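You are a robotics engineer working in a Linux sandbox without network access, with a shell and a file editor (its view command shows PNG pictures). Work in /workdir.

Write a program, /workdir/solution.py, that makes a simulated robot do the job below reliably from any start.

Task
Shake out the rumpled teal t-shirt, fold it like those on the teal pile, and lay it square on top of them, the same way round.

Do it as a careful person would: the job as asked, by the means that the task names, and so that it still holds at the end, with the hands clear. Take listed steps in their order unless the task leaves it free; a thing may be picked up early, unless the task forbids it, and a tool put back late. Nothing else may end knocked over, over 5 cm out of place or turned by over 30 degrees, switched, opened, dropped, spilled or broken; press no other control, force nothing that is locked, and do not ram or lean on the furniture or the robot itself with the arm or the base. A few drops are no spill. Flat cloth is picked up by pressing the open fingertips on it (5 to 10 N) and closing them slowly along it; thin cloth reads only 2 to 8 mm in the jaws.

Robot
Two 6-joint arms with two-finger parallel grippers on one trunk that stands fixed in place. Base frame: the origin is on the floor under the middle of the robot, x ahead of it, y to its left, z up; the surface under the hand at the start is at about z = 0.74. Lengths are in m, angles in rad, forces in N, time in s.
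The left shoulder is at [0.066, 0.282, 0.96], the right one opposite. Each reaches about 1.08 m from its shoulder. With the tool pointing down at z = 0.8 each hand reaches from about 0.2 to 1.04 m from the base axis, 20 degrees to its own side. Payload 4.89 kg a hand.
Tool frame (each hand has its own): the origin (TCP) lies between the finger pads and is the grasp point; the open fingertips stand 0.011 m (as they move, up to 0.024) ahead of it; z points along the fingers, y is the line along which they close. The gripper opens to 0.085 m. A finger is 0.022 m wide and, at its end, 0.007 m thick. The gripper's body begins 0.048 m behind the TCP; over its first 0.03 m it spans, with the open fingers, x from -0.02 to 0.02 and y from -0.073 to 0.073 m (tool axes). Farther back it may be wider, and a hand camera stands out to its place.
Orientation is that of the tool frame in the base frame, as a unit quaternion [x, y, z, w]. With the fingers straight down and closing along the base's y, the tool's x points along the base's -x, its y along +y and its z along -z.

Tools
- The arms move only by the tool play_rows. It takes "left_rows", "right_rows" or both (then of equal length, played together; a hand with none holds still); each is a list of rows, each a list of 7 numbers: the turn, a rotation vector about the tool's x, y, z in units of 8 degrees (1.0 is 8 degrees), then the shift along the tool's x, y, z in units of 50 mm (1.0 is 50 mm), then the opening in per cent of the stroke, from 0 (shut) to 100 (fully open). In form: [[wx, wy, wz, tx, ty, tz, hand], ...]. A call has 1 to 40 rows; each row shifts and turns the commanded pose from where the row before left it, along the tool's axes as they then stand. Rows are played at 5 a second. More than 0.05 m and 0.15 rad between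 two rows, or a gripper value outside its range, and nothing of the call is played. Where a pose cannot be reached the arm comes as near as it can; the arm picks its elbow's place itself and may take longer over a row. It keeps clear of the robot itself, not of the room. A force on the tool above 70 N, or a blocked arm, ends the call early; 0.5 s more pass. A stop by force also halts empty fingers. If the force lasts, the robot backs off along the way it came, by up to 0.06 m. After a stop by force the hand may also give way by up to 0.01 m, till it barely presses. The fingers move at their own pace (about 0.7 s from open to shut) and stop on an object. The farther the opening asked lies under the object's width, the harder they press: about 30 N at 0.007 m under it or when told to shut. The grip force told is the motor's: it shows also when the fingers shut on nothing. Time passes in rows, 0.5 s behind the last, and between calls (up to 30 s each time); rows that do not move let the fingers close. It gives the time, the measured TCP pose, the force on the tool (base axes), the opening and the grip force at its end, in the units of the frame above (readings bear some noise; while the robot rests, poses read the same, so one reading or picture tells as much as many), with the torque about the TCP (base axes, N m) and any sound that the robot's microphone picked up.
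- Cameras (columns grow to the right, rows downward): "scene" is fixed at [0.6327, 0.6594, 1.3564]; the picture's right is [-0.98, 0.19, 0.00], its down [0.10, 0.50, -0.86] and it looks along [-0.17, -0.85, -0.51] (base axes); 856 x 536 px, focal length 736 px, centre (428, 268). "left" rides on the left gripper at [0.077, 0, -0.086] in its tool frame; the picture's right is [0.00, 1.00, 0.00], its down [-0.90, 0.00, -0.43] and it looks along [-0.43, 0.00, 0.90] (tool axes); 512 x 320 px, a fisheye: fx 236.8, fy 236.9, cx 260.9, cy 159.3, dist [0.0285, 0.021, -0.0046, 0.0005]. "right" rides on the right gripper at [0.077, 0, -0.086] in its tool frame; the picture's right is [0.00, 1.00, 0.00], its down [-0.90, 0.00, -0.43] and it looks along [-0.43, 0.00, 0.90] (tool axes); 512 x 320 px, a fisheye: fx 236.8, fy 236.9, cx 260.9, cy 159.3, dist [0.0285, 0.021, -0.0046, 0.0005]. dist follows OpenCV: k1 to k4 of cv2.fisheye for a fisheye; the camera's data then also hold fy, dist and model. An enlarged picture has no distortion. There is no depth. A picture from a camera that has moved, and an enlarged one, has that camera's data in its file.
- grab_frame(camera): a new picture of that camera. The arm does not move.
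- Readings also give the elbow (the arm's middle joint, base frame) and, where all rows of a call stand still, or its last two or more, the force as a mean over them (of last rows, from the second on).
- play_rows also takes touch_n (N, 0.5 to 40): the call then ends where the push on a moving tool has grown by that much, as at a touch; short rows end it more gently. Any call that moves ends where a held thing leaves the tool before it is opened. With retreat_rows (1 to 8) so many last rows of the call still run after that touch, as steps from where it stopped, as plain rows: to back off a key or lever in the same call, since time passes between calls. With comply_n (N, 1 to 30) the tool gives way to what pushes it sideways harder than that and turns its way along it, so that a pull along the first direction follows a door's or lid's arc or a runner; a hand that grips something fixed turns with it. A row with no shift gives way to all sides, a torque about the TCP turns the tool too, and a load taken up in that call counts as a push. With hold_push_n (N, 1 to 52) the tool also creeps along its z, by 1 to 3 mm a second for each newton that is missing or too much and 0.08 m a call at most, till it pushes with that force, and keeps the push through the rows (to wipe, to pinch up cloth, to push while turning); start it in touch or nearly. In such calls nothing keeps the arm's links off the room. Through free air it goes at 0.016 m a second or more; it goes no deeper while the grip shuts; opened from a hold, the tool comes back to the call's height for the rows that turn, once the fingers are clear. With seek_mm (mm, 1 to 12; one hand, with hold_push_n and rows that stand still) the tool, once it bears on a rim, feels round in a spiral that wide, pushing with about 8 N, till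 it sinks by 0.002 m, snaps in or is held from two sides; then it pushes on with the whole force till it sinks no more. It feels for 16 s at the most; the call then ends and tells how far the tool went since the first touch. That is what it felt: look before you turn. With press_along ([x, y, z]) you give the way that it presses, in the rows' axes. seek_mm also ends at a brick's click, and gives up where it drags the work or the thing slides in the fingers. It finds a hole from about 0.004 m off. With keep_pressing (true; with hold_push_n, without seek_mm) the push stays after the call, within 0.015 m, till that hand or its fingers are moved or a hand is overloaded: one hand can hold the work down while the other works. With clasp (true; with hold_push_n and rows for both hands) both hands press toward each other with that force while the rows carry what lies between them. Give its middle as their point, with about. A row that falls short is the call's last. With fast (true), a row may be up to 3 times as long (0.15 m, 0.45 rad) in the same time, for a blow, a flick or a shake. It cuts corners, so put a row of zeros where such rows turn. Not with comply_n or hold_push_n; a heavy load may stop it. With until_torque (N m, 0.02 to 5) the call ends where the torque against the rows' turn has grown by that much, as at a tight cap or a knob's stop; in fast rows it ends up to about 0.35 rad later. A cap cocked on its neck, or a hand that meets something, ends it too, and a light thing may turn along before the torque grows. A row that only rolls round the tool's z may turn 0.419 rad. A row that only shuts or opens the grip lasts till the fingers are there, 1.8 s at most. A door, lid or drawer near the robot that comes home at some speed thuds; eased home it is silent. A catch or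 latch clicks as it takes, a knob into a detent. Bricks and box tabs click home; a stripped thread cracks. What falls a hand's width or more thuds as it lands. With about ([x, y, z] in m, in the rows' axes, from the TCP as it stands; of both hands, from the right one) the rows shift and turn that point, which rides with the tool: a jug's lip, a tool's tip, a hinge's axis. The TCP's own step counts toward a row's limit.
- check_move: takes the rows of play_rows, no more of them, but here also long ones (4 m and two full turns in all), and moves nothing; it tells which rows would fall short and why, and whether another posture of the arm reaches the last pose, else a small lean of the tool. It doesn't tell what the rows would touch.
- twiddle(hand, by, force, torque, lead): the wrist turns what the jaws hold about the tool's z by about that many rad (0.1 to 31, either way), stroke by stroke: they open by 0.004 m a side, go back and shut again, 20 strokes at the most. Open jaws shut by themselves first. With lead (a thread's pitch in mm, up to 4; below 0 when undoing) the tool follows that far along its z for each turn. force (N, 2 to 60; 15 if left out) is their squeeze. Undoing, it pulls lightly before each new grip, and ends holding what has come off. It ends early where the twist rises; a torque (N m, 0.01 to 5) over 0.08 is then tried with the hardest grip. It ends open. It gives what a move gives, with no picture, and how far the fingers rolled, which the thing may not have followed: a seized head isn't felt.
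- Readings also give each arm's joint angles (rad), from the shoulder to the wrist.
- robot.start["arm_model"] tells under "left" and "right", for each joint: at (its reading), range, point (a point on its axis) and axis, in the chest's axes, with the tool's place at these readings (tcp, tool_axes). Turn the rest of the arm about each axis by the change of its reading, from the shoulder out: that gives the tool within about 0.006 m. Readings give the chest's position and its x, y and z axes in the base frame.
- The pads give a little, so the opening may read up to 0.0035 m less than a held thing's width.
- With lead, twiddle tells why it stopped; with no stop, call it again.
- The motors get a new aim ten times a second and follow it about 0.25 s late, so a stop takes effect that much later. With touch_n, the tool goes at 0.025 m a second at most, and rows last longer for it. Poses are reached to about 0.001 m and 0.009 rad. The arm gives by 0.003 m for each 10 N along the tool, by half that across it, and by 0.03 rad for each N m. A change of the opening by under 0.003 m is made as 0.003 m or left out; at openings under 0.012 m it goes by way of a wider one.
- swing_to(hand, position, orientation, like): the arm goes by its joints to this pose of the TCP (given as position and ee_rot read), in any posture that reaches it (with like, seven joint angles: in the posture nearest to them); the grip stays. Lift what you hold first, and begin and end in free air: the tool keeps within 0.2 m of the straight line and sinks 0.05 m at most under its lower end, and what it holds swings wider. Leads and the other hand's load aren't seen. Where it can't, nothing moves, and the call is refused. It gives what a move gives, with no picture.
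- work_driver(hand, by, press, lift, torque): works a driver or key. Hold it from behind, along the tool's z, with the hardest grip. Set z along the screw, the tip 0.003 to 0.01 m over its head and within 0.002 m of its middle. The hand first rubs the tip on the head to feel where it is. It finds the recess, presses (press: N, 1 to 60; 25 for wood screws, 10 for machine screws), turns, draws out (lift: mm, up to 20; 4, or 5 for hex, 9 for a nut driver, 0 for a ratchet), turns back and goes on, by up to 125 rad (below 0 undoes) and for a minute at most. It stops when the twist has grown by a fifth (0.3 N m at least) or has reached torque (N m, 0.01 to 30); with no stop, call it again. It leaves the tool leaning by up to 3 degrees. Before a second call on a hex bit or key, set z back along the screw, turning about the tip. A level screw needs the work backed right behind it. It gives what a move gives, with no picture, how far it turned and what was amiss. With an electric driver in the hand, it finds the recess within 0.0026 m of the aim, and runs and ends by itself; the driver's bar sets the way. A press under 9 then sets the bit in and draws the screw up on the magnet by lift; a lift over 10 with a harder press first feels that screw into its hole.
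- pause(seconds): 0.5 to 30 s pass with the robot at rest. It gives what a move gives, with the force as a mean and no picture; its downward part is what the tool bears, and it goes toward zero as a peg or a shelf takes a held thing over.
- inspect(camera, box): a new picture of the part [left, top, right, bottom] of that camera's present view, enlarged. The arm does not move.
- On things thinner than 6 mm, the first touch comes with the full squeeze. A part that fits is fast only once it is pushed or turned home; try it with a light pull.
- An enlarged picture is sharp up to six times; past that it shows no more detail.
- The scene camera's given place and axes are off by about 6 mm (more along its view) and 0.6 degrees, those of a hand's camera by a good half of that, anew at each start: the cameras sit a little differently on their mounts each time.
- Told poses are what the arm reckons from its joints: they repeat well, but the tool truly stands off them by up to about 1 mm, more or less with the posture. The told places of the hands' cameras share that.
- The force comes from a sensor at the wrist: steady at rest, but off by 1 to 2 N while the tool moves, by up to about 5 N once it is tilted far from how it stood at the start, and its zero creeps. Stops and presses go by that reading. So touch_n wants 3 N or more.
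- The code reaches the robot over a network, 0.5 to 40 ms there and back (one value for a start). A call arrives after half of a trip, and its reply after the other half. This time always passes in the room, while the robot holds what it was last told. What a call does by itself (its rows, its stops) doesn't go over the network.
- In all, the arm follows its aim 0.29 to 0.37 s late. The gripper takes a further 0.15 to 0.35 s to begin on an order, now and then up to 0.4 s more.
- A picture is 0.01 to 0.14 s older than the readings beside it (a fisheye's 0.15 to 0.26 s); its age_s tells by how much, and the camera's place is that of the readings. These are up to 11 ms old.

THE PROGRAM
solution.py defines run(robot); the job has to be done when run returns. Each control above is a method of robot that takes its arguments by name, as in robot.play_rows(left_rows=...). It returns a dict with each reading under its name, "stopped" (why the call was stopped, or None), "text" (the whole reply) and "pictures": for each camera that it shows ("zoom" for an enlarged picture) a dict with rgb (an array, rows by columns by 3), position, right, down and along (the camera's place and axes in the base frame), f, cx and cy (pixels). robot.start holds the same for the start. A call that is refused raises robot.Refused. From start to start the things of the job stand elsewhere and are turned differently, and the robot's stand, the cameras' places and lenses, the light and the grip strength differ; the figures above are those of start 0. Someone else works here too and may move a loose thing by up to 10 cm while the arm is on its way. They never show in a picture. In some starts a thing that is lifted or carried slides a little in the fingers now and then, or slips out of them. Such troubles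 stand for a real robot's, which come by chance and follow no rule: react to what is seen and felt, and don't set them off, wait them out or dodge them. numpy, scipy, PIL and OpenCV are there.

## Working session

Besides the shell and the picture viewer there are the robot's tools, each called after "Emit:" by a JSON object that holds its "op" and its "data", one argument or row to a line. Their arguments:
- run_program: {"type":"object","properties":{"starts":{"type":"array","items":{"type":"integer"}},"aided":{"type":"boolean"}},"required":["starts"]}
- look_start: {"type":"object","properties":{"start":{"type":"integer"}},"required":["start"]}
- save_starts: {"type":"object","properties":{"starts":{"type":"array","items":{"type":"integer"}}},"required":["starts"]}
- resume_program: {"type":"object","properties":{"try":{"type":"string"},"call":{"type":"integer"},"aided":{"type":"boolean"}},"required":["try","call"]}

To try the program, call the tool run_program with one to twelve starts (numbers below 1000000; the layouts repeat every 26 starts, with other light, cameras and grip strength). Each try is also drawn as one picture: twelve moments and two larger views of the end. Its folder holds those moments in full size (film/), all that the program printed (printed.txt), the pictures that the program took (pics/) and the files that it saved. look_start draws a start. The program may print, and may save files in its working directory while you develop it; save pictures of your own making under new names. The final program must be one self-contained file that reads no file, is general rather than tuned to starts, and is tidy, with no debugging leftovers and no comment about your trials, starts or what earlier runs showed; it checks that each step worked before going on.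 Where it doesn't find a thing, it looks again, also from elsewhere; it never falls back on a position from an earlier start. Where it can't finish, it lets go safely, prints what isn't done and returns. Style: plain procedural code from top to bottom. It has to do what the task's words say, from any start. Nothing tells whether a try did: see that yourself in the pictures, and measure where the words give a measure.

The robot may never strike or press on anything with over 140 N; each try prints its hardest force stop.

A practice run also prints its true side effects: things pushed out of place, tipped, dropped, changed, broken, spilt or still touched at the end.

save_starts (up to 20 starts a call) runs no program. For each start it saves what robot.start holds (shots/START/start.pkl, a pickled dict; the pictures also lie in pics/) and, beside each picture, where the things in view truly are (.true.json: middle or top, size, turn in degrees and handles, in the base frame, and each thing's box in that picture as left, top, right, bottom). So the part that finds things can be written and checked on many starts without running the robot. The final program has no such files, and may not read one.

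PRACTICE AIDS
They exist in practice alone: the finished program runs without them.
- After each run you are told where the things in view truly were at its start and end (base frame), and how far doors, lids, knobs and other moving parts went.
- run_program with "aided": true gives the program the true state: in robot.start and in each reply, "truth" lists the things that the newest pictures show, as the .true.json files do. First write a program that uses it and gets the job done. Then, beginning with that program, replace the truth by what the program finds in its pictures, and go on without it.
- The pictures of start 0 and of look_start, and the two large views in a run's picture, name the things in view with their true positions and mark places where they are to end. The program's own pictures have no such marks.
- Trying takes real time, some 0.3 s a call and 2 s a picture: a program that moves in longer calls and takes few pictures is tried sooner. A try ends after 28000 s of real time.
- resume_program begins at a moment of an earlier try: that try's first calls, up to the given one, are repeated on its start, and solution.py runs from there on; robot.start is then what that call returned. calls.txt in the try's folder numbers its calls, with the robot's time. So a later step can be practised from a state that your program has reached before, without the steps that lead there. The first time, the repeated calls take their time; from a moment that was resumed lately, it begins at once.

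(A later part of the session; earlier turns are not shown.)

```bash
cd /workdir; cat new/b_see.py
```

```text
# ---------------------------------------------------------------- seeing

def cell(xy):
    index = np.rint((np.asarray(xy)[:2] - MAP_ORIGIN) / CELL).astype(int)
    return tuple(np.clip(index, 0, np.array(MAP_X.shape) - 1))


def spot(index):
    return np.asarray(index, float) * CELL + MAP_ORIGIN


def disc(radius):
    return cv2.getStructuringElement(cv2.MORPH_ELLIPSE, (2 * round(radius / CELL) + 1,) * 2)


def project(picture, points):
    """The pixels of a hand's fisheye camera that show these points."""
    offset = np.asarray(points, np.float32) - np.float32(picture["position"])
    x, y, z = (offset @ np.float32(picture[axis]) for axis in ("right", "down", "along"))
    radius = np.hypot(x, y) + 1e-9
    angle = np.arctan2(radius, z)
    k, square = np.float32(picture["dist"]), angle * angle
    bent = angle * (1 + square * (k[0] + square * (k[1] + square * (k[2] + square * k[3]))))
    scale = np.where(angle < 1.12, bent / radius, 1e6)
    return np.float32(picture["cx"] + picture["f"] * scale * x), np.float32(picture["cy"] + picture["fy"] * scale * y)


def unhidden(picture, hand):
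    """The pixels that the hand's own gripper does not cover."""
    position, rotation = pose(hand)
    width = now["reading"][hand + "_width"]
    boxes = [((-0.024, 0.024), (-0.078, 0.078), (-0.085, -0.043))]
    for s in (-1, 1):
        boxes.append(((-0.014, 0.014), (s * (width / 2 - 0.003), s * (width / 2 + 0.012)), (-0.03, finger_lead(width) + 0.003)))
        boxes.append(((-0.018, 0.018), (s * (width / 2 - 0.006), s * (width / 2 + 0.03)), (-0.05, finger_lead(width) - 0.034)))
    free = np.zeros(picture["rgb"].shape[:2], np.uint8)
    free[1:-1, 1:-1] = 1
    for box in boxes:
        grid = np.stack(np.meshgrid(*[np.linspace(*span, 4) for span in box]), -1).reshape(-1, 3)
        pixels = np.stack(project(picture, position + rotation.apply(grid)), -1)
        pixels = pixels[np.abs(pixels).max(1) < 5000]
        if len(pixels) > 2:
            cv2.fillConvexPoly(free, cv2.convexHull(np.int32(pixels)), 0)
    return free


def plane_view(picture, hand, z=TOP + 0.004):
    """The picture as a map of the plane at height z, with its colours set against the table's white."""
    columns, rows = project(picture, np.stack([MAP_X, MAP_Y, np.full_like(MAP_X, z)], -1))
    seen = cv2.remap(unhidden(picture, hand), columns, rows, cv2.INTER_NEAREST) > 0
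    rgb = cv2.blur(cv2.remap(picture["rgb"], columns, rows, cv2.INTER_LINEAR), (3, 3)).astype(np.float32) + 3
    top = seen & (MAP_X > table["near"] + 0.03) & (MAP_X < table["far"] - 0.05) & (np.abs(MAP_Y - table["mid"]) < 0.45)
    samples = rgb[top if top.sum() > 500 else seen]
    rgb /= np.median(samples[samples.min(1) >= np.percentile(samples.min(1), 80)], 0)
    r, g, b = np.moveaxis(rgb, -1, 0)
    teal = seen & (g - r > 0.11 * (g + r)) & (b < 1.12 * g)
    distance = np.hypot(MAP_X - picture["position"][0], MAP_Y - picture["position"][1])
    return {"picture": picture, "hand": hand, "seen": seen, "rgb": rgb, "teal": teal,
            "pale": seen & ~teal & (r + g + b > 1.3), "orange": seen & (r > 1.3 * b) & (r > 0.55),
            "weight": np.float32(1 / (1 + (distance / 0.6) ** 2))}


def take_views(hands=HANDS):
    return [plane_view(now["robot"].grab_frame(camera=hand)["pictures"][hand], hand) for hand in hands]


def blobs(mask, least):
    """The mask's parts of more than this area, with their holes filled, the largest first."""
    mask = cv2.morphologyEx(np.uint8(mask), cv2.MORPH_OPEN, np.ones((3, 3), np.uint8))
    mask = cv2.morphologyEx(mask, cv2.MORPH_CLOSE, disc(0.005))
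    contours = sorted(cv2.findContours(mask, cv2.RETR_EXTERNAL, cv2.CHAIN_APPROX_NONE)[0], key=cv2.contourArea)
    return [cv2.drawContours(np.zeros_like(mask), [contour], 0, 1, -1)
            for contour in contours[::-1] if cv2.contourArea(contour) * CELL ** 2 > least]


def outline(mask):
    return spot(max(cv2.findContours(mask, cv2.RETR_EXTERNAL, cv2.CHAIN_APPROX_NONE)[0], key=len)[:, 0, ::-1])


def edge(mask, point, inward, reach=0.06):
    """Where the mask begins on the line through this point."""
    for t in np.arange(-reach, reach, CELL / 2):
        if mask[cell(point + t * inward)]:
            return point + t * inward
    raise RuntimeError("the cloth's edge is not where it was expected")


def area(mask):
    return mask.sum() * CELL ** 2


def along_rim(rim, corner, distance, way):
    """The point of the rim that lies this far from the corner, on the side this way."""
    out = rim - corner
    return rim[np.argmax(out @ way - 5 * np.abs(np.linalg.norm(out, axis=1) - distance))]


def way_in(mask, point):
    inside = spot(np.argwhere(mask))
    return unit(inside[np.linalg.norm(inside - point, axis=1) < 0.05].mean(0) - point)


def pattern(near_side, far_side):
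    """The outline of a shirt in its frame, with its sides at negative and positive u as given."""
    return np.vstack([NECK + far_side, np.array(NECK + near_side)[::-1] * [-1, 1]])


def folded_pattern():
    """The outline of a folded shirt about its middle."""
    return np.minimum(pattern(FOLDED_SIDE, FOLDED_SIDE), [1, FOLDED_LENGTH]) - [0, FOLDED_LENGTH / 2]


def resample(polygon, step):
    """Evenly spaced points of a closed line, and its outward normals there."""
    polygon = np.vstack([polygon, polygon[:1]])
    run = np.r_[0, np.cumsum(np.linalg.norm(np.diff(polygon, axis=0), axis=1))]
    points = np.stack([np.interp(np.arange(0, run[-1] - step / 2, step), run, column) for column in polygon.T], 1)
    normals = (np.roll(points, -1, 0) - np.roll(points, 1, 0))[:, ::-1] * [1, -1]
    return points, np.sign(np.sum(points * normals)) * normals / np.linalg.norm(normals, axis=1)[:, None]


def fit(mask, shape):
    """Lay the shape on as much of the mask's outline as will match. Gives the shape's frame, points
    along the shape, and how well each of them is matched (0 to 1; nan beyond the table's edge)."""
    rim, rim_normals = resample(gaussian_filter1d(outline(mask), 2, axis=0, mode="wrap"), 0.005)
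    on_table = rim[:, 0] > table["near"] + 0.008
    if on_table.sum() < 30:
        raise RuntimeError("too little of the cloth is on the table")
    rim, rim_normals = (rim + CELL / 2 * rim_normals)[on_table], rim_normals[on_table]
    tree = cKDTree(np.c_[rim, 0.02 * rim_normals])
    points, normals = resample(shape, 0.01)
    middle = points.mean(0)
    weights = np.where((points[:, 1] < shape[:, 1].min() + 0.1) & (np.abs(points[:, 0]) < 0.16), 2.0, 1.0)

    guesses = []
    for angle in np.radians(np.arange(0, 360, 4)):
        turned = axes((0, 0, angle))
        i, j = np.nonzero(normals @ turned @ rim_normals[::2].T > 0.93)
        bins = np.int32((rim[::2][j] - (points[i] - middle) @ turned + [0.5, 1.6]) / 0.012)
        votes = np.bincount(bins[:, 0] * 270 + bins[:, 1], weights[i], 200 * 270).astype(float)
        votes = cv2.GaussianBlur(votes.reshape(200, 270), (3, 3), 0)
        peak = np.array(np.unravel_index(votes.argmax(), votes.shape))
        guesses.append((votes.max(), np.r_[(peak + 0.5) * 0.012 - [0.5, 1.6] - middle @ turned, angle]))

    results = []
    for _, frame in sorted(guesses, key=lambda guess: -guess[0])[:14]:
        for reach in (0.025, 0.02, 0.014, 0.01, 0.01):
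            placed = place(frame, points)
            distances, j = tree.query(np.c_[placed, 0.02 * normals @ axes(frame)])
            trust = weights * np.exp(-(distances / reach) ** 2)
            arms, n = placed - placed.mean(0), rim_normals[j]
            slopes = np.c_[n, arms[:, 0] * n[:, 1] - arms[:, 1] * n[:, 0]]
            change = np.linalg.solve(slopes.T @ (slopes * trust[:, None]) + np.diag([0.1, 0.1, 0.01]),
                                     slopes.T @ (trust * ((rim[j] - placed) * n).sum(1)))
            origin = place(np.r_[placed.mean(0) + change[:2], change[2]], frame[:2] - placed.mean(0))
            frame = np.r_[origin, frame[2] + change[2]]
        hits = np.exp(-(tree.query(np.c_[place(frame, points), 0.02 * normals @ axes(frame)])[0] / 0.014) ** 2)
        results.append((weights @ hits, frame, hits))
    _, frame, hits = max(results, key=lambda result: result[0])
    hits[place(frame, points)[:, 0] < table["near"] + 0.012] = np.nan
    return np.r_[frame[:2], np.radians(wrapped(np.degrees(frame[2])))], points, hits


def share(match, u_range=(-1, 1), v_range=(-1, 1)):
    """How well this part of a fitted shape is matched."""
    _, points, hits = match
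    u, v = points.T
    part = hits[(u > min(u_range)) & (u < max(u_range)) & (v > v_range[0]) & (v < v_range[1])]
    return float(np.nanmean(part)) if np.isfinite(part).any() else 0.5


def around_pile(margin):
    u, v = np.moveaxis(local(table["pile"], np.dstack([MAP_X, MAP_Y])), -1, 0)
    return (np.abs(u) < HALF_FOLDED + margin) & (np.abs(v) < FOLDED_LENGTH / 2 + 0.01 + margin)


def solid(mask):
    return sum(blobs(mask, 0.003), np.zeros(mask.shape, np.uint8))


def find_pile(view, zone=True):
    """The frame of the teal thing in this zone that is shaped like a folded shirt, or None."""
    above = plane_view(view["picture"], view["hand"], PILE_TOP - 0.01)
    footprint = solid(view["teal"]) & solid(above["teal"]) & zone
    best = max((fit(part, folded_pattern()) for part in blobs(footprint, 0.06)), key=share, default=None)
    return best[0] if best is not None and share(best) > 0.55 else None


def follow_pile(view):
    """Bring the pile's frame up to date, and tell whether it was seen."""
    frame = find_pile(view, around_pile(0.12))
    if frame is None or np.linalg.norm(frame[:2] - table["pile"][:2]) > 0.13:
        return False
    turned = (frame[2] - table["pile"][2] + np.pi / 2) % np.pi - np.pi / 2
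    table["pile"] = np.r_[frame[:2], table["pile"][2] + turned]
    return True


def first_drop(profile):
    """The index of the first marked fall in this profile."""
    fall = np.nan_to_num(np.convolve(profile.filled(np.nan), [-1, -1, -1, -1, 0, 1, 1, 1, 1], "valid"))
    first = np.argmax(fall >= 0.35 * fall.max())
    return 4 + first + int(np.argmax(fall[first:first + 6]))


def measure_table(views, pile):
    """Find the table's edges, going out from the pile's outline."""
    (i0, j0), (i1, j1) = cell(pile.min(0)), cell(pile.max(0) + [0, 0.5])
    hidden = [np.repeat((~view["seen"] | view["teal"])[..., None], 3, -1) for view in views]
    rgb = np.ma.mean(np.ma.array([view["rgb"] for view in views], mask=hidden), 0)
    near = i0 - first_drop(np.ma.median(rgb[max(0, i0 - 56):i0 + 1, j0:j1, 1], 1)[::-1])
    left = j1 + first_drop(np.ma.median(rgb[i0:i1, j1:j1 + 240, 2], 0))
    table["near"], table["left"] = spot((near, left))
    table["far"] = table["near"] + TABLE_DEPTH
    table["mid"] = (table["left"] + pile[:, 1].max()) / 2


def survey():
    """Find the table's edges and the pile."""
    for x, y in ((0.5, 0), (0.56, -0.15), (0.44, 0.15)):
        table.update(near=0.1, far=0.9, mid=y)
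        move({hand: (np.array([x, y + 0.25 * SIDE[hand], 1.3]), aim(0, -10), 100) for hand in HANDS}, fast=True)
        views = take_views()
        parts = blobs(views[0]["teal"] | views[1]["teal"], 0.03)
        if parts:
            measure_table(views, outline(max(parts, key=lambda part: share(fit(part, folded_pattern())))))
            move({hand: look_pose(hand, table["mid"] - 0.03 + 0.3 * SIDE[hand]) for hand in HANDS}, fast=True)
            table["pile"] = table["home"] = find_pile(take_views(["right"])[0])
            if table["pile"] is not None:
                return
    raise RuntimeError("the pile was not found")


def find_shirt(views):
    """The shirt's mask, or None."""
    teal, pale = (cv2.GaussianBlur(sum(view[kind] * view["weight"] for view in views), (0, 0), 1.6)
                  for kind in ("teal", "pale"))
    printed = np.any([view["orange"] for view in views], 0) & (MAP_Y < table["left"] - 0.02) & (MAP_X > table["near"] + 0.02)
    zone = ((MAP_X > table["near"] - 0.06) & (MAP_X < table["far"] + 0.02)
            & (MAP_Y < table["left"] + 0.2) & (MAP_Y > table["pile"][1] - 0.1) & ~around_pile(0.016))
    parts = blobs(((teal > pale + 0.03) | printed) & zone, 0.003)
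    return parts[0] if parts else None


def print_area(mask, views):
    inner = cv2.erode(mask, disc(0.02)) > 0
    return max(area(view["pale"] & inner) for view in views)


def look_pose(hand, y=None):
    """A pose high over the table from which the hand's camera takes in its whole depth."""
    y = table["mid"] + 0.22 * SIDE[hand] if y is None else y
    position = np.array([min(table["near"] + 0.2, 0.6), y, 1.32])
    for tilt in range(-10, 40, 2):
        rotation = aim(0, tilt)
        camera = position + rotation.apply([0.077, 0, -0.086])
        nearest = camera[0] + (camera[2] - TOP) * np.tan(np.radians(tilt - 11))
        if fits(hand, position, rotation) and nearest > table["near"] - 0.09:
            break
    return position, rotation, 100


def look():
    """Raise both hands and find the shirt, from other places too if need be."""
    for aside in (0, 0.15, -0.15):
        move({hand: look_pose(hand, table["mid"] + 0.22 * SIDE[hand] + aside) for hand in HANDS}, fast=True)
        views = take_views()
        follow_pile(views[1])
        mask = find_shirt(views)
        if mask is not None:
            return mask, views
    raise RuntimeError("the shirt was not found")


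def glance(hands):
    """The shirt's mask as these hands see it from where they are."""
    mask = find_shirt(take_views(hands))
    if mask is None:
        raise RuntimeError("the shirt is out of sight")
    return mask
```

```bash
cd /workdir; cat new/c_cloth.py
```

```text
# ---------------------------------------------------------------- handling cloth

def tips_at(xy, z, rotation, width):
    """The TCP's position that puts the fingertips, this far apart, about this point at this height."""
    along = rotation.apply([0, 0, 1])
    return at(xy, z + 0.007 * np.hypot(along[0], along[1])) - along * finger_lead(width)


def pinch_options(hand, point, inward, yaw):
    """Poses that have both fingertips on the table and close about along this way."""
    def pose_for(rotation):
        low, high = at(point + 0.015 * inward, TOP + 0.02), at(point + 0.015 * inward, TOP + 0.08)
        return low if fits(hand, low, rotation) and fits(hand, high, rotation, 0.812) else None

    wish = bearing(hand, point) if yaw is None else yaw
    square = (angle_of(inward) - wish) % 180 - 90 + wish
    tries = [(1.5 * abs(skew) + 0.8 * abs(tilt) + 0.1 * abs(turned - wish), (turned, tilt, turned))
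             for skew in range(-50, 51, 10) for tilt in range(-40, 36, 5)
             for turned in square + skew + np.array([-180, 0, 180]) if abs(turned - wish) < 115]
    return cheapest(tries, pose_for)


def pinch_poses(spots, yaws=None):
    options = {hand: [(0, *pose(hand))] for hand in HANDS}
    for hand, (point, inward) in spots.items():
        options[hand] = pinch_options(hand, point, inward, yaws and yaws[hand])
    poses = choose(options)
    return {hand: poses[hand][1] for hand in spots}


def pinch(spots, bite=0.035, margin=0.015, yaws=None, floor=TOP):
    """Pinch cloth off the table and give the grips' places. A spot is a point and the way into the
    cloth from it. One finger comes down `bite` past the point and nearly stays there; the other
    comes down `margin` before it and sweeps the cloth up."""
    rotations = pinch_poses(spots, yaws)
    width = bite + margin
    floor -= 0.0005 * min(now["misses"], 3)
    starts, slides = {}, {}
    for hand, (point, inward) in spots.items():
        closing = rotations[hand].apply([0, 1, 0])[:2]
        starts[hand] = point + inward * (bite - margin) / 2
        slides[hand] = closing * np.sign(closing @ inward) * 0.4 * width

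    def leg(height, ordered, still_open, rows=1):
        return dict({hand: (tips_at(starts[hand] + slides[hand] * (1 - still_open), floor + height, rotation, width * still_open),
                            rotation, 100 * ordered * width / STROKE) for hand, rotation in rotations.items()}, rows=rows)

    move(leg(0.07, 1, 1), fast=True)
    move(leg(0.012, 1, 1, 2), leg(0.0005, 1, 1, 2), leg(0.0002, 0.75, 1), leg(0.0005, 0.5, 0.9),
         leg(0.0005, 0.25, 0.7), leg(0.0005, 0, 0.45), leg(0.001, 0, 0.15), leg(0.001, 0, 0))
    if not all(holds(hand) for hand in spots):
        now["misses"] += 1
        release({hand: -inward for hand, (_, inward) in spots.items()}, 0.02)
        raise RuntimeError("a pinch caught no cloth")
    now["misses"] = 0
    return {hand: starts[hand] + slides[hand] for hand in spots}


def release(ways, run=0.03):
    """Open the hands and draw them off low along these ways, which smooths the pinched cloth."""
    def leg(out, up, opening, rows=1):
        return shifted({hand: at(way * out, up) for hand, way in ways.items()}, opening, rows=rows)

    move(leg(0, 0, 15), leg(0, 0.002, 30), leg(0.3 * run, 0.004, 30), leg(run, 0.01, 30, 2), leg(run + 0.01, 0.08, 30, 2))


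def abreast(span, x, y, height):
    return {hand: np.array([x, y + SIDE[hand] * span / 2, TOP + height]) for hand in HANDS}


def swing_of(left, right):
    """The turn that brings these two points abreast."""
    return wrapped(90 - angle_of(left - right))


def hang(span, x, y, height, yaws):
    """Lift the cloth by both grips and bring the hands abreast."""
    left, right = fingertips("left"), fingertips("right")
    half = np.radians(swing_of(left, right) / 2)
    middle = ((left + right) / 2 + [x, y, TOP + height]) / 2 + [0, 0, 0.08]
    out = (np.linalg.norm(left - right) + span) / 4 * np.array([np.sin(half), np.cos(half), 0])
    move(shifted({hand: [0, 0, 0.06] for hand in HANDS}),
         carry({hand: middle + SIDE[hand] * out for hand in HANDS},
               {hand: (yaw_of(hand) + yaws[hand]) / 2 for hand in HANDS}, 0, 10, step=0.08),
         carry(abreast(span, x, y, height), yaws, 0, 15, step=0.08), fast=True)


def shake(span, x, y, height, yaws):
    ahead, back = (carry(abreast(span, x + out, y, height), yaws, 0, 15, rows=2) for out in (0.13, 0))
    move(ahead, back, ahead, back, dict(back, rows=3), fast=True)


def tighten(most):
    """Draw the hands apart until the held edge is taut, and give its length when hardly stretched."""
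    move(shifted({hand: [0, SIDE[hand] * most / 2, 0] for hand in HANDS}, step=0.005), touch_n=4)
    if not all(holds(hand) for hand in HANDS):
        raise RuntimeError("the cloth slipped")
    return fingertips("left")[1] - fingertips("right")[1] - 0.022 * bool(now["reading"]["stopped"])


def touch_down_x(end, drop):
    """Where cloth that hangs this far must meet the table, to lie straight when the hands end at `end`."""
    return max(end - drop - 0.12, 0.25)


def lay_away(span, y, drop, end, yaws):
    """Lay the hanging cloth on the table, moving away from the robot, and let go."""
    if not all(holds(hand) for hand in HANDS):
        raise RuntimeError("the cloth slipped")
    start = fingertips("left")[0]
    lead = np.clip(end - start - drop, 0, 0.08)
    last = choose({hand: carry_options(hand, tip, yaws[hand], 0, 0) for hand, tip in abreast(span, end + 0.025, y, 0.013).items()})
    tilt = max(np.degrees(np.arccos(-rotation.apply([0, 0, 1])[2])) for _, rotation in last.values())
    move(carry(abreast(span, start + 0.08 + lead, y, drop - 0.04), yaws, 0, 15, step=0.07),
         carry(abreast(span, end - 0.04, y, 0.06), yaws, 0, tilt, step=0.07),
         carry(abreast(span, end, y, 0.013), yaws, 0, tilt, rows=2), fast=True)
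    release({hand: np.array([1.0, 0]) if yaws[hand] else np.array([0.0, SIDE[hand]]) for hand in HANDS}, 0.025)


# ---------------------------------------------------------------- shaking the shirt out

def loose_corner(mask, views):
    """A corner to begin with: a heap's farthest tip, or else one that points toward the robot."""
    plain = blobs(mask & ~np.any([view["pale"] for view in views], 0), 0.003)
    rim = outline(plain[0] if plain else mask)
    reach = np.min([np.linalg.norm(rim - shoulder_of(hand)[:2], axis=1) for hand in HANDS], 0)
    rim = rim[(rim[:, 0] > table["near"] + 0.02) & (rim[:, 0] < table["far"] - 0.16) & (reach < 0.95)]
    if not len(rim):
        raise RuntimeError("the shirt is out of reach")
    out = rim - spot(np.argwhere(mask).mean(0))
    now["corners"] += 1
    if area(mask) < 0.09:
        return rim[np.argmax(np.linalg.norm(out, axis=1) - 0.3 * out[:, 0])]
    return rim[np.argmax(out @ [-1, (0.6, -0.1, -0.7)[now["corners"] % 3]])]


def trail(hand):
    """Shake the shirt by one hand and trail it along the table. Gives what was its lowest point, the
    way into the cloth there, and that point's distance from the grip."""
    other, s = OTHER[hand], SIDE[hand]
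    x = max(table["near"] + 0.17, 0.5)
    y = s * max(s * table["mid"] - 0.2, 0.42 - np.sqrt(0.8 ** 2 - (x - 0.06) ** 2))
    top, end = np.array([x, y, TOP + 0.83]), np.array([x, y + 0.58 * s, TOP + 0.27])
    aside = (np.array([0.45, table["mid"] - 0.55 * s, 1.15]), aim(), 100)
    rise = max(0.0, TOP + 0.36 - pose(hand)[0][2])
    if holds(other):
        move(shifted({hand: [0, 0, rise]}), dict(shifted({hand: [0, 0, rise + 0.06]}, rows=3), **{other: (None, None, 100)}), fast=True)
        rise = 0
    high, low = (carry({hand: top - [0, 0, dip]}, {hand: bearing(hand, top)}, bearing(hand, top), 60, rows=2) for dip in (0, 0.13))
    move(dict(shifted({hand: [0, 0, 0.7 * rise]}), **{other: aside}), high, low, high, high, fast=True)
    move(carry({hand: end}, {hand: bearing(hand, end)}, bearing(hand, end) - 20 * s, 40, step=0.085),
         {other: look_pose(other, y - 0.1 * s)}, fast=True)
    while True:
        mask = glance([other])
        rim, grip = outline(mask), fingertips(hand)
        tip = rim[np.argmin(rim[:, 1] * s)]
        run = np.linalg.norm(tip - grip[:2])
        if run > 0.36 or grip[2] < TOP + 0.16:
            return tip, way_in(mask, tip), run + 0.65 * (grip[2] - TOP) + 0.02
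        move(shifted({hand: [0, 0.13 * s, -0.14]}))


def spread_by_corners(hand):
    """Pass the held shirt from lowest point to lowest point, and lay it out by two far corners."""
    yaws = {"left": 0, "right": 0}
    for _ in range(3):
        tip, inward, size = trail(hand)
        hand = OTHER[hand]
        pinch({hand: (tip, inward)}, yaws=yaws)
        if size > 0.65:
            break
    end = min(table["far"] - 0.14, 0.98)
    x = touch_down_x(end, 0.44)
    hang(min(size - 0.06, 0.64), x, table["mid"], 0.51, yaws)
    span = tighten(0.17)
    shake(span, x, table["mid"], 0.51, yaws)
    lay_away(span, table["mid"], 0.47, end, yaws)


def shoulder_spot(mask, frame, u):
    """The spot on the shirt's top edge this far from its middle."""
    down = axes(frame)[1]
    return edge(mask, place(frame, (u, 0.45 * (abs(u) - 0.075))), down, 0.04), down


def free_shoulder(match, side):
    """How far out the shoulder on this side lies free."""
    free = 0.09
    while free < 0.21 and share(match, (side * (free - 0.01), side * (free + 0.02)), (-1, 0.09)) > 0.35:
        free += 0.01
    return free


def collar_y():
    """Where the collar is to lie when the shirt lies across in front of the robot."""
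    return max(place(table["pile"], folded_pattern())[:, 1].max() + 0.06, -0.43)


def spread_by_shoulders(mask, match):
    """Shake the shirt by its shoulders, change the left hand to the hem's right corner, and lay the
    shirt out by that side, which puts its collar to the right."""
    spots = [shoulder_spot(mask, match[0], s * np.clip(free_shoulder(match, s) - 0.035, 0.095, 0.175)) for s in (1, -1)]
    spots = dict(zip(HANDS, sorted(spots, key=lambda one: one[0] @ [-0.5, -1])))
    swing = swing_of(spots["left"][0], spots["right"][0])
    grips = pinch(spots, bite=0.03, yaws={"left": 0, "right": 90 - swing})
    span = np.linalg.norm(grips["left"] - grips["right"])
    yaws = {"left": np.copysign(90, yaw_of("left") + swing), "right": 90}
    y, hem_x, end = min(table["mid"] + 0.15, 0.2), max(table["near"] + 0.07, 0.36), min(table["far"] - 0.17, 0.97)
    hang(span, hem_x - 0.07, y, 0.67, yaws)
    shake(span, hem_x - 0.07, y, 0.67, yaws)
    move(carry(abreast(span, hem_x + 0.07, y, 0.6), yaws, 0, 20, step=0.07),
         carry(abreast(span, end, y, 0.72 - (end - hem_x)), yaws, 0, 30, step=0.07), fast=True)
    aside = carry({"right": fingertips("right") + [-0.03, -0.2, 0]}, yaws, 0, 30, step=0.08)
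    move({"left": (None, None, 100), "rows": 3}, dict(aside, left=look_pose("left", y - 0.05)), fast=True)

    rim = outline(glance(["left"]))
    rim = rim[(rim[:, 0] > table["near"] + 0.015) & (rim[:, 0] < max(rim[:, 0].min(), table["near"]) + 0.14)]
    hem = along_rim(rim, rim[np.argmin(rim @ [0.7, 0.7])], 0.04, [0, 1])
    pinch({"left": (hem, unit(fingertips("right")[:2] - hem))}, yaws={"left": 70})

    end, yaws = min(table["far"] - 0.14, 1.01), {"left": 0, "right": 0}
    x, y = touch_down_x(end, 0.55), collar_y() + 0.355
    hang(0.53, x, y, 0.6, yaws)
    span = tighten(0.13)
    shake(span, x, y, 0.6, yaws)
    lay_away(span, y, 0.55, end, yaws)


def hem_corner(mask, frame):
    """The hem's corner on the near side of a shirt that lies across, or None if it is not free."""
    rim = outline(mask)
    corner = rim[np.argmax(local(frame, rim) @ [-1, 1])]
    u, v = local(frame, corner)
    hem, seam = (unit(along_rim(rim, corner, 0.08, way) - corner) for way in axes(frame) * [[1], [-1]])
    return corner if abs(u + HALF_BODY) < 0.12 and abs(v - LENGTH) < 0.12 and abs(hem @ seam) < 0.5 else None


def turn_over(mask, frame, offset):
    """Lift the shirt along a line this far from its middle, on its near side, and lay it down the other
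    way up. What lay beyond that line ends folded on top, along the far edge."""
    across, down = axes(frame)
    corner, rim = hem_corner(mask, frame), outline(mask)
    along_hem = unit(along_rim(rim, corner, 0.14, across) - along_rim(rim, corner, 0.02, across))
    hem = along_rim(rim, corner, HALF_BODY - offset - 0.002, across) + 0.016 * along_hem[::-1] * [1, -1]
    shoulder = shoulder_spot(mask, frame, -offset)[0] + 0.018 * down
    yaws = {"left": -90, "right": 90}
    pinch({"left": (hem, along_hem), "right": (shoulder, across)}, 0.02, 0.02, yaws)
    span = LENGTH - 0.022 - local(frame, shoulder)[1]
    drop, end = offset + 0.365, min(table["far"] - 0.14, 0.83 + offset)
    y = collar_y() + 0.055 + span / 2
    hang(span, touch_down_x(end, drop), y, drop + 0.04, yaws)
    move({hand: (None, None, 0) for hand in HANDS}, {"rows": 4})
    lay_away(span + 0.004, y, drop, end, yaws)


# ---------------------------------------------------------------- folding

def fold_near_side(mask, frame):
    """Draw the shirt toward the robot by its near cuff and hem corner, and fold that side in."""
    across, down = axes(frame)
    rim = outline(mask)
    tip = rim[np.argmin(local(frame, rim) @ [1, 0.3])]
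    if tip[0] > table["near"] + 0.01:
        cuff, cuff_u = along_rim(rim, tip, 0.04, -down), -0.33
    else:
        cuff_u = max(-0.33, (table["near"] + 0.035 - place(frame, (0, 0.14))[0]) / across[0])
        cuff = edge(mask, place(frame, (cuff_u, 0.65 * -cuff_u - 0.075)), down)
    seam = along_rim(rim, hem_corner(mask, frame), 0.016, -down)
    grips = pinch({"right": (cuff, down), "left": (seam, across)}, bite=0.024, yaws={"right": 0, "left": 90})
    arms = {"right": -HALF_FOLDED - cuff_u - (grips["right"] - cuff) @ across,
            "left": HALF_BODY - HALF_FOLDED - (grips["left"] - seam) @ across}
    yaws = {hand: yaw_of(hand) for hand in HANDS}
    crease_x = min(np.clip(0.48, table["near"] + 0.03, table["near"] + 0.22), place(frame, (-HALF_FOLDED, 0))[0] - 0.04)
    ys = {"right": place(frame, (cuff_u, 0.65 * -cuff_u - 0.052))[1], "left": grips["left"][1]}
    shortfall = {"right": 0.035, "left": 0.005}

    def over(part, **pace):
        tips = {}
        for hand, arm in arms.items():
            height = 0.012 + 0.006 * part + 0.85 * arm * (1 - abs(2 * part - 1))
            tips[hand] = np.array([crease_x - arm + part * (2 * arm - shortfall[hand]), ys[hand], TOP + height])
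        return carry(tips, yaws, 180, 50 * part, np.array([0.04, 0, 0.07]) * part, **pace)

    move(shifted({hand: [0, 0, 0.008] for hand in HANDS}), over(0, step=0.03),
         *[over(part, rows=3) for part in (0.25, 0.5, 0.75, 1)])
    release({hand: across for hand in HANDS})


def fold_collar_over(mask, match):
    """Lift the collar end by its corners, see where the hem has come to lie, and lay the collar past it."""
    frame = match[0]
    across, down = axes(frame)
    spots = {}
    for hand, s in (("left", -1), ("right", 1)):
        side = edge(mask, place(frame, (s * HALF_FOLDED, 0.08)), -s * across)
        spots[hand] = edge(mask, side - s * 0.022 * across - 0.055 * down, down), down
    grips = pinch(spots, bite=0.032, yaws={"left": 0, "right": 0})
    yaws = {hand: yaw_of(hand) for hand in HANDS}
    held = {hand: local(frame, grip) for hand, grip in grips.items()}
    middle = (held["left"] + held["right"]) / 2
    held = {hand: (uv - middle) * [1.015, 1] for hand, uv in held.items()}

    far_x = place(frame, (HALF_FOLDED, LENGTH))[0]
    hem_y = np.sqrt(1.06 ** 2 - (far_x - 0.02 - shoulder_of("right")[0]) ** 2) + shoulder_of("right")[1] - 0.075
    back = max(0, place(frame, (0, LENGTH))[1] - hem_y)
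    for_lift = [(0.05, 0.08), (LENGTH - 0.46 - middle[1] - back, 0.27)]
    move(*[carry({hand: at(place(frame, middle + held[hand] + [0, ahead]), TOP + height) for hand in HANDS}, yaws, 0, 0, step=0.04)
           for ahead, height in for_lift])

    mask = glance(HANDS)
    hem = np.mean([edge(mask, place(frame, (u, LENGTH - back)), -down, 0.12) for u in (-0.08, 0.08)], 0)
    sides = [edge(mask, hem - 0.06 * down + s * HALF_FOLDED * across, -s * across) for s in (-1, 1)]
    hem = np.r_[np.mean(sides, 0) + 0.06 * down, frame[2]]
    path = [(-0.27, 0.28, 10), (-0.1, 0.26, 20), (-0.02, 0.15, 30), (0.008, 0.07, 40), (0.02, 0.025, 45)]
    move(*[carry({hand: at(place(hem, held[hand] * [1, -1] + [middle[0], past]), TOP + height) for hand in HANDS},
                 yaws, angle_of(-down), tilt, at(0.03 * down, 0), step=0.04) for past, height, tilt in path])
    release({hand: down for hand in HANDS})


def folded_frame(mask):
    """The frame about the middle of the folded shirt, and its width and length."""
    frame = fit(mask, folded_pattern())[0]
    if np.cos(frame[2]) > 0:
        frame[2] += np.pi
    frame[2] %= 2 * np.pi
    across, down = axes(frame)
    sides = [np.mean([local(frame, edge(mask, place(frame, (s * HALF_FOLDED, v)), -s * across))[0] for v in (-0.1, 0, 0.1)]) for s in (-1, 1)]
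    ends = [np.mean([local(frame, edge(mask, place(frame, (u, s * FOLDED_LENGTH / 2)), -s * down, 0.09))[1] for u in (-0.075, 0.075)]) for s in (-1, 1)]
    return np.r_[place(frame, (np.mean(sides), np.mean(ends))), frame[2]], sides[1] - sides[0], ends[1] - ends[0]


def overhang(mask, frame, half_width, first_v, last_v):
    """How far the mask sticks out of this rectangle."""
    u, v = local(frame, outline(mask)).T
    return max(np.abs(u).max() - half_width, first_v - v.min(), v.max() - last_v)


def next_step(stage):
    """Look at the shirt, check that the last step worked, take the step that is due and name its result."""
    for hand in HANDS:
        if holds(hand):
            spread_by_corners(hand)
            return "spread"
    mask, views = look()
    face_up = print_area(mask, views) > 0.0004

    if stage == "folded" and face_up:
        frame, width, length = folded_frame(mask)
        if (abs(width - 2 * HALF_FOLDED) < 0.04 and abs(length - FOLDED_LENGTH) < 0.05
                and overhang(mask, frame, width / 2, -length / 2, length / 2) < 0.045):
            return "checked"
    if stage == "both sides in":
        match = fit(mask, pattern(FOLDED_SIDE, FOLDED_SIDE))
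        if abs(match[0][2]) < 0.3 and share(match) > 0.4 and overhang(mask, match[0], HALF_FOLDED, 0, LENGTH) < 0.045:
            fold_collar_over(mask, match)
            return "folded"
    if stage == "far side in" and not face_up:
        match = fit(mask, pattern(OPEN_SIDE, FOLDED_SIDE))
        if lies_across(mask, match) and share(match, (0.1, 1)) > 0.4:
            fold_near_side(mask, match[0])
            return "both sides in"

    match = fit(mask, pattern(OPEN_SIDE, OPEN_SIDE))
    if stage != "stuck" and lies_across(mask, match):
        turn_over(mask, match[0], 0.147 if face_up else 0.175)
        return "far side in" if face_up else "spread"
    if stage != "stuck" and neck_free(mask, match) and min(free_shoulder(match, s) for s in (1, -1)) > 0.095:
        spread_by_shoulders(mask, match)
        return "spread"
    corner = loose_corner(mask, views)
    hand = "left" if corner[1] > table["mid"] - 0.05 else "right"
    pinch({hand: (corner, way_in(mask, corner))}, bite=0.05, margin=0.01)
    spread_by_corners(hand)
    return "spread"


def neck_free(mask, match):
    return area(mask) > 0.13 and share(match) > 0.25 and share(match, (-0.11, 0.11), (-1, 0.05)) > 0.6


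def lies_across(mask, match):
    """Whether the collar lies to the right, with the near shoulder and the near hem corner free."""
    return (area(mask) > 0.18 and abs(match[0][2]) < 0.35 and share(match, (-0.11, 0.05), (-1, 0.05)) > 0.5
            and free_shoulder(match, -1) > 0.17 and hem_corner(mask, match[0]) is not None)
```

```bash
cd /workdir; cat new/d_pile.py; cat new/dev.py; cat mk.sh
```

```text
# ---------------------------------------------------------------- the pile

def beside(hand, pile, side, clear, height, along):
    """The open hand nearly upright at one long side of the pile, both fingers along it."""
    tips = at(place(pile, (side * (HALF_FOLDED + 0.017 + clear), along)), TOP + 0.004 + height)
    for tilt in (*range(6, 31, 2), 6):
        rotation = aim(angle_of(-side * axes(pile)[0]), tilt, np.degrees(pile[2]) - 180)
        position = tips + rotation.apply([0, 0, -finger_lead(STROKE)]) + [0, 0, 0.0002 * (tilt - 6)]
        if fits(hand, position, rotation, 0.808):
            break
    return position, rotation, 100


def at_sides(sides, pile, clear, height=0.0, **pace):
    """A leg with these hands at these sides of the pile; two hands stand a little staggered."""
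    stagger = 0.045 * (len(sides) - 1)
    return dict({hand: beside(hand, pile, side, clear, height, -stagger * side) for hand, side in sides.items()}, **pace)


def come_down_beside(sides):
    move(at_sides(sides, table["pile"], 0.03, 0.085), fast=True)
    move(at_sides(sides, table["pile"], 0.03, 0.05))
    move(at_sides(sides, table["pile"], 0.03, step=0.005), touch_n=10)
    if now["reading"]["stopped"]:
        move(shifted({hand: [0, 0, 0.06] for hand in sides}))
        raise RuntimeError("a hand came down on something beside the pile")


def look_at_pile(hand, y):
    """Look down on the pile from over this y and see that it stands where it should."""
    other = OTHER[hand]
    move({hand: look_pose(hand, y), other: look_pose(other, SIDE[other] * max(SIDE[other] * y + 0.5, 0))}, fast=True)
    view = take_views([hand])[0]
    if not follow_pile(view):
        raise RuntimeError("the pile is not where it should be")
    return view


def push_pile(y):
    """Slide the pile sideways with the right hand."""
    goal = np.r_[table["pile"][0], y, table["pile"][2]]
    sides = {"right": -np.sign(y - table["pile"][1])}
    come_down_beside(sides)
    move(at_sides(sides, table["pile"], 0, rows=3), at_sides(sides, goal, 0, step=0.02))
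    table["pile"] = goal
    move(at_sides(sides, goal, 0.02, rows=2), at_sides(sides, goal, 0.03, 0.085))


def turn_pile(goal):
    """Hold the pile between both hands and slide and turn it to this frame."""
    start = table["pile"]
    come_down_beside(SIDE)
    move(at_sides(SIDE, start, 0.004, rows=4))
    for clear in np.arange(0.001, -0.013, -0.0015):
        move(at_sides(SIDE, start, clear))
        if min(np.linalg.norm(now["reading"][hand + "_wrist_force"][:2]) for hand in HANDS) > 5:
            break
    for parts in np.linspace(0, 1, 19)[1:].reshape(3, -1):
        move(*[at_sides(SIDE, start + (goal - start) * part, clear) for part in parts])
        table["pile"] = start + (goal - start) * parts[-1]
    move(at_sides(SIDE, goal, 0.02, rows=2), at_sides(SIDE, goal, 0.025, 0.085))


def bring_pile(frame, length):
    """Set the pile the same way round as the folded shirt, just beyond the shirt's fold."""
    goal = np.r_[place(frame, (0, length / 2 + 0.05 + FOLDED_LENGTH / 2)), frame[2]]
    if goal[1] - 0.06 > table["pile"][1] + 0.01:
        push_pile(goal[1] - 0.06)
        look_at_pile("right", table["pile"][1])
    turn_pile(goal)


def draw_onto_pile(y):
    """Pinch the shirt's fold with both hands and draw the shirt along onto the pile."""
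    mask = find_shirt([look_at_pile("left", y)])
    if mask is None:
        raise RuntimeError("the folded shirt was not found")
    frame, width, length = folded_frame(mask)
    down = axes(frame)[1]
    spots = {hand: (edge(mask, place(frame, (SIDE[hand] * (width / 2 - 0.03), length / 2)), -down), -down) for hand in HANDS}
    grips = pinch(spots, 0.033, 0.017, {"left": 0, "right": 0}, TOP + 0.002)
    turned = np.degrees(table["pile"][2] - frame[2])
    yaws = {hand: yaw_of(hand) + turned for hand in HANDS}
    ends = {hand: place(table["pile"], local(frame, grip) * [1.01, 1]) for hand, grip in grips.items()}

    def along(part, height, **pace):
        tips = {hand: at(grips[hand] + (ends[hand] - grips[hand]) * part, PILE_TOP + height) for hand in HANDS}
        return carry(tips, yaws, angle_of(-down), 20 * part, at(0.035 * down, 0.07), **pace)

    move(along(0.04, 0.022, rows=3), *[along(part, 0.022, step=0.025) for part in (0.33, 0.66, 0.97)], along(1, 0.012, rows=2))
    release({hand: axes(table["pile"])[1] for hand in HANDS}, 0.025)


def return_pile(home):
    """Turn and slide the pile back to where it stood."""
    look_at_pile("right", table["pile"][1])
    if abs(table["pile"][2] - home[2]) > 0.1:
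        turn_pile(np.r_[home[0], max(table["pile"][1], home[1]), home[2]])
        look_at_pile("right", table["pile"][1])
    if abs(table["pile"][1] - home[1]) > 0.01:
        push_pile(home[1])
        look_at_pile("right", home[1])


# ---------------------------------------------------------------- the job

def fold_shirt():
    stage, trouble, failures = "heaped", "it did not come out neat", 0
    for _ in range(30):
        try:
            stage, failures = next_step(stage), 0
        except RuntimeError as error:
            trouble, failures = error, failures + 1
            stage = "stuck" if failures >= 3 else stage
        if stage == "checked":
            return
    raise RuntimeError(f"the shirt is not folded: {trouble}")


def stack_shirt():
    frame, _, length = folded_frame(glance(HANDS))
    home = table["pile"]
    bring_pile(frame, length)
    draw_onto_pile(place(frame, (0, length / 2))[1])
    return_pile(home)


def let_go():
    """Put down whatever is still held and take both hands clear."""
    holding = [hand for hand in HANDS if holds(hand)]
    if holding:
        move(shifted({hand: [0, 0, min(0, TOP + 0.1 - pose(hand)[0][2])] for hand in holding}))
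    move(shifted({hand: [0, 0, 0] for hand in HANDS}, 50), shifted({hand: [0, 0, 0.05] for hand in HANDS}))
    move({hand: look_pose(hand) for hand in HANDS})


def run(robot):
    now.update(robot=robot, reading=robot.start, opening={hand: 100 for hand in HANDS}, misses=0, corners=0)
    try:
        survey()
        fold_shirt()
        stack_shirt()
    except (RuntimeError, robot.Refused) as trouble:
        print("Not done:", trouble)
        let_go()


# ======== dev only
import time as _time, pickle as _pickle, sys as _sys, traceback as _tb
_D={'n':0,'t0':_time.time(),'T':None,'limit':250}
def say(*a):
    with open('log.txt','a') as f: print(*a,file=f)
def _who():
    f=_sys._getframe(2); names=[]
    while f and len(names)<3:
        if f.f_code.co_name not in ('move','wrapper','<listcomp>','call'): names.append(f.f_code.co_name)
        f=f.f_back
    return '<'.join(names[:2])
class _Stop(BaseException): pass
class _Spy:
    def __init__(s,robot): s.robot=robot; s.start=robot.start; s.Refused=robot.Refused
    def __getattr__(s,name):
        def call(**kw):
            r=getattr(s.robot,name)(**kw); _D['n']+=1
            for t in (r.get('truth') or []):
                if 'neck' in t: _D['T']=t
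            if 'left_position' in r:
                n=max(len(kw.get(h+'_rows',[])) for h in HANDS)
                o=f"{_D['n']:3d} {_who()}[{n}] t={r['clock']} R{_time.time()-_D['t0']:.0f}"
                for h in HANDS: o+=f" | {h[0]} {np.round(r[h+'_position'],3).tolist()} F{r[h+'_wrist_force']} w{r[h+'_width']}"
                say(o)
                if r['stopped']: say('      STOP',r['stopped'][:110])
                for l in r['text'].split('\n'):
                    if not l.startswith(('clock','left_','right_','chest','left joints','right joints','stopped in','stops so far')): say('      >',l[:200])
                if r['clock']>_D['limit']: now['reading']=r; raise _Stop()
            return r
        return call
def _snap():
    if not _D.get('mock'): now['robot'].grab_frame(camera='scene')
def _wrap(name,before=None,after=None,show=False):
    inner=globals()[name]
    def wrapper(*a,**k):
        if before: before(*a,**k)
        try: out=inner(*a,**k)
        except RuntimeError as e:
            if show: say('!!',name,e,[(f.name,f.lineno) for f in _tb.extract_tb(e.__traceback__) if f.name not in ('wrapper','next_step','choose')])
            raise
        if after: after(out,*a,**k)
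        return out
    globals()[name]=wrapper
def _dump(views,*a,**k):
    if _D.get('mock'): return
    _pickle.dump(dict(pics={v['hand']:v['picture'] for v in views},reading={k:v for k,v in now['reading'].items() if k not in('pictures','arm_model')},T=_D['T'],table=dict(table)),open(f"{_D['n']:03d}_look.pkl",'wb'))
    if _D['T']: say('      T',_D['n'],_D['T']['own_corners'],_D['T']['neck'],_D['T']['lies_open'])
def _fit(out,mask,shape):
    if shape[:,1].min()<-0.1: say('   fit folded',np.round(out[0],3),round(share(out),2)); return
    say('   fit',len(shape),np.round(out[0],3),'all %.2f neck %.2f'%(share(out),share(out,(-.11,.11),(-1,.05))),*['| sh %.2f sl %.2f seam %.2f hem %.2f'%(share(out,(s*.08,s*.2),(-1,.08)),share(out,(s*.24,s)),share(out,(s*.14,s*.25),(.4,.66)),share(out,(s*.05,s*.22),(.65,1))) for s in (-1,1)])
_wrap('take_views',after=_dump); _wrap('fit',after=_fit)
for _n in ('survey',): _wrap(_n,after=lambda *a:say(table),show=True)
for _n in ('print_area','folded_frame','overhang','tighten','trail'): _wrap(_n,after=lambda out,*a,_n=_n,**k:say('  ',_n,out))
_wrap('pinch',before=lambda spots,*a,**k:say('   pinch',{h:(np.round(p,3).tolist(),round(angle_of(d))) for h,(p,d) in spots.items()}),after=lambda *a,**k:say('   yaws',[round(yaw_of(h)) for h in HANDS]))
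_wrap('release',before=lambda *a,**k:_snap())
_wrap('look',after=lambda *a:_snap()); _wrap('look_at_pile',after=lambda *a:(_snap(),say('   pile',table['pile'])))
_wrap('lay_away',before=lambda *a,**k:_snap())
for _n in ('spread_by_corners','spread_by_shoulders','turn_over','fold_near_side','fold_collar_over','bring_pile','draw_onto_pile','return_pile'): _wrap(_n,before=lambda *a,_n=_n,**k:say('==',_n,_D['n'],[x for x in a if isinstance(x,(float,str))]))
_wrap('next_step',after=lambda out,*a:say('->',out),show=True); _wrap('stack_shirt',show=True)
_run=run
def run(robot):
    _D['t0']=_time.time(); _D['n']=0
    try: _main(_Spy(robot))
    except _Stop: say('time is up')
    except Exception: say(_tb.format_exc()); raise
_main=_run
cd /workdir/new; cat a_base.py b_see.py c_cloth.py d_pile.py > ../core.py; cat ../core.py dev.py $1 > ../solution.py; cd ..; python3 -c "import solution"; wc -l core.py
```

```bash
cd /workdir; cat tmp/sh.py; echo ------; cat tmp/off.py; echo -----; cat tmp/snap.py; echo ----; cat tmp/lg.sh; echo ---; cat tmp/t10.py; nproc
```

```text
"""sh.py SCALE COLS run:start:n:n...  (n omitted: all two-camera looks after the survey, without repeats)"""
exec(open('/workdir/tmp/off.py').read())
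scale=float(sys.argv[1]); c=int(sys.argv[2]); ts=[]; FIT=os.environ.get('FIT','')
for a in sys.argv[3:]:
    run,st,*ns=a.split(':'); fs=sorted(glob.glob(f'runs/{run}_start{st}/*_look.pkl'))
    if ns and ns[0]!='all': fs=[f for f in fs if int(f[-12:-9]) in map(int,ns)]
    else: fs=fs[2:]
    last=None
    for fn in fs:
        d=pickle.load(open(fn,'rb'))
        if not ns and len(d['pics'])<2: continue
        k=np.array(d['T']['own_corners']) if d['T'] else None
        if not ns and last is not None and k is not None and np.abs(k-last).max()<0.005: continue
        last=k
        d,vs=load(fn); im=tile(d,vs)
        if FIT:
            m=find_shirt(vs)
            if m is not None:
                dots(im,outline(m)[::2],(0,0,255),0)
                if FIT!='m':
                    P={'o':pattern(OPEN_SIDE,OPEN_SIDE),'h':pattern(OPEN_SIDE,FOLDED_SIDE),'s':pattern(FOLDED_SIDE,FOLDED_SIDE),'f':folded_pattern()}[FIT]
                    f,q,hit=fit(m,P)
                    for w,g in zip(place(f,q),np.nan_to_num(hit)): dots(im,[w],(255,int(255*g),0))
        ts.append(crop(im,scale,f'{st}:{fn[-12:-9]}',float(os.environ.get('DY',0))))
sheet(ts,c)
------
"""offline helpers: load a look pickle (old or new format) into core's state"""
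import pickle,sys,glob,os,time
exec(open('/workdir/core.py').read())
def load(fn,tab=None):
    d=pickle.load(open(fn,'rb')); now['reading']=d.get('reading') or d['r']; now.setdefault('opening',{h:100 for h in HANDS}); now.setdefault('misses',0)
    if tab is None: tab=d['table']
    table.clear(); table.update(tab)
    return d,[plane_view(p,h) for h,p in d['pics'].items()]
def old_survey(rundir):
    fn=sorted(glob.glob(rundir+'/*_look.pkl'))[0]
    d=pickle.load(open(fn,'rb')); now['reading']=d.get('reading') or d['r']
    class R:
        def grab_frame(s,camera): return {'pictures':d['pics']}
    now['robot']=R(); g=globals(); mv=g['move']; g['move']=lambda *a,**k:None
    try: survey()
    finally: g['move']=mv
    return dict(table),d
def tile(d,views,scale=0.8,name='',dy=0.0,marks=True):
    acc=0;n=0
    for v in views:
        c=np.exp(-((MAP_Y-v['picture']['position'][1])/0.2)**2*0.5)+1e-6; wt=v['seen']*c**3; acc=acc+v['rgb']*wt[...,None]; n=n+wt
    im=np.uint8(np.clip(255*(0.85*acc/(n[...,None]+1e-30))**0.75,0,255)).copy()
    if d.get('T') and marks:
        for k,q in enumerate(d['T']['own_corners']+[d['T']['neck']]):
            cv2.circle(im,tuple(int(a) for a in cell(q)[::-1]),4,[(255,0,0),(255,120,0),(0,0,255),(0,160,255),(255,0,255)][k],-1 if q[2]<0.78 else 1)
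    return im
def crop(im,scale,name='',dy=0.0,w=440):
    i0,j0=cell((table['near']-0.1,table['mid']-0.55+dy)); im=im[max(i0,0):i0+320,max(j0,0):j0+w][::-1,::-1]
    o=np.zeros((320,w,3),np.uint8); o[-im.shape[0]:,-im.shape[1]:]=im
    o=cv2.resize(o,None,fx=scale,fy=scale,interpolation=cv2.INTER_AREA); cv2.putText(o,name,(2,14),0,0.5,(255,0,0),1)
    return o
def dots(im,pts,col,r=1):
    for p in pts: cv2.circle(im,tuple(int(a) for a in cell(p)[::-1]),r,col,-1)
def sheet(ts,c,out='/workdir/tmp/m1.png'):
    ts=ts+[ts[0]*0]*(-len(ts)%c)
    cv2.imwrite(out,np.vstack([np.hstack(ts[i:i+c]) for i in range(0,len(ts),c)])[:,:,::-1])
-----
"""snap.py SCALE COLS run:start:lo-hi[:cam]  -> tmp/m2.png ; picture numbers as in pics/"""
import sys,cv2,numpy as np,glob,os
sc=float(sys.argv[1]); c=int(sys.argv[2]); ts=[]
for a in sys.argv[3:]:
    run,st,rng,*cam=a.split(':'); cam=cam[0] if cam else 'scene'
    want=set()
    for r in rng.split(','):
        lo,hi=(r.split('-')*2)[:2] if '-' not in r else r.split('-'); want|=set(range(int(lo),int(hi)+1))
    for f in sorted(glob.glob(f'runs/{run}_start{st}/pics/*_{cam}.png')):
        n=int(os.path.basename(f).split('_')[0])
        if n in want:
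            im=cv2.imread(f); im=cv2.resize(im,(int(856*sc),int(536*sc)),interpolation=cv2.INTER_AREA); cv2.putText(im,f'{st}:{n}',(3,16),0,0.6,(0,0,255),2); ts.append(im)
ts+=[ts[0]*0]*(-len(ts)%c)
cv2.imwrite('tmp/m2.png',np.vstack([np.hstack(ts[i:i+c]) for i in range(0,len(ts),c)]))
----
for d in runs/$1_start*; do echo "##### $d"; grep -E "^(==|!!|   print|   over|   tigh|   trail|   folded|   pile|      >|      STOP)" $d/log.txt | grep -v "force on the tool changed by as much" | sed 's/np.float64//g; s/array//g; s/print_area/P/; s/spread_by_//; s/ \[\]//' | sed -E 's/([0-9]\.[0-9]{3})[0-9]+/\1/g; s/trail \(.*\(([0-9.]+)\)\)/trail \1/' | cut -c1-190 | awk '/^(==|!!|      )/{printf "\n%s",$0; next}{printf " %s",$0}END{print ""}' | tr -s ' '; done
---
exec(open('/workdir/tmp/off.py').read())
for run in sys.argv[1:]:
  for rd in sorted(glob.glob(f'runs/{run}_start*')):
    last=None; fs=sorted(glob.glob(rd+'/*_look.pkl')); tab=None
    if int(run)<19:
        d,vs=load(fs[0],dict(near=0.1,far=0.9,mid=0)); parts=blobs(vs[0]["teal"]|vs[1]["teal"],0.03)
        measure_table(vs,outline(max(parts,key=lambda p:share(fit(p,folded_pattern()))))); tab=dict(table); tab['pile']=np.r_[tab['near']+0.245,tab['mid']-0.56,np.pi/2]
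    for fn in fs[1:]:
        d=pickle.load(open(fn,'rb'))
        if len(d['pics'])<2: continue
        k=np.array(d['T']['own_corners'])
        if last is not None and np.abs(k-last).max()<0.005: continue
        last=k; d,vs=load(fn,tab); m=find_shirt(vs); mt=fit(m,pattern(OPEN_SIDE,OPEN_SIDE))
        err=np.linalg.norm(place(mt[0],(0,0.02))-k[0,:2]*0-np.array(d['T']['neck'][:2]))
        act='TURN' if lies_across(m,mt) else 'SHOULD' if neck_free(m,mt) and min(free_shoulder(mt,s) for s in (1,-1))>0.095 else 'corner'
        print(fn[5:-9],'A%.3f'%area(m),'open',d['T']['lies_open'],'ang %.2f all %.2f neck %.2f'%(mt[0][2],share(mt),share(mt,(-.11,.11),(-1,.05))),[round(free_shoulder(mt,s),2) for s in (-1,1)],'neckerr %.3f'%err,act,'print %.4f'%print_area(m,vs))
2
```

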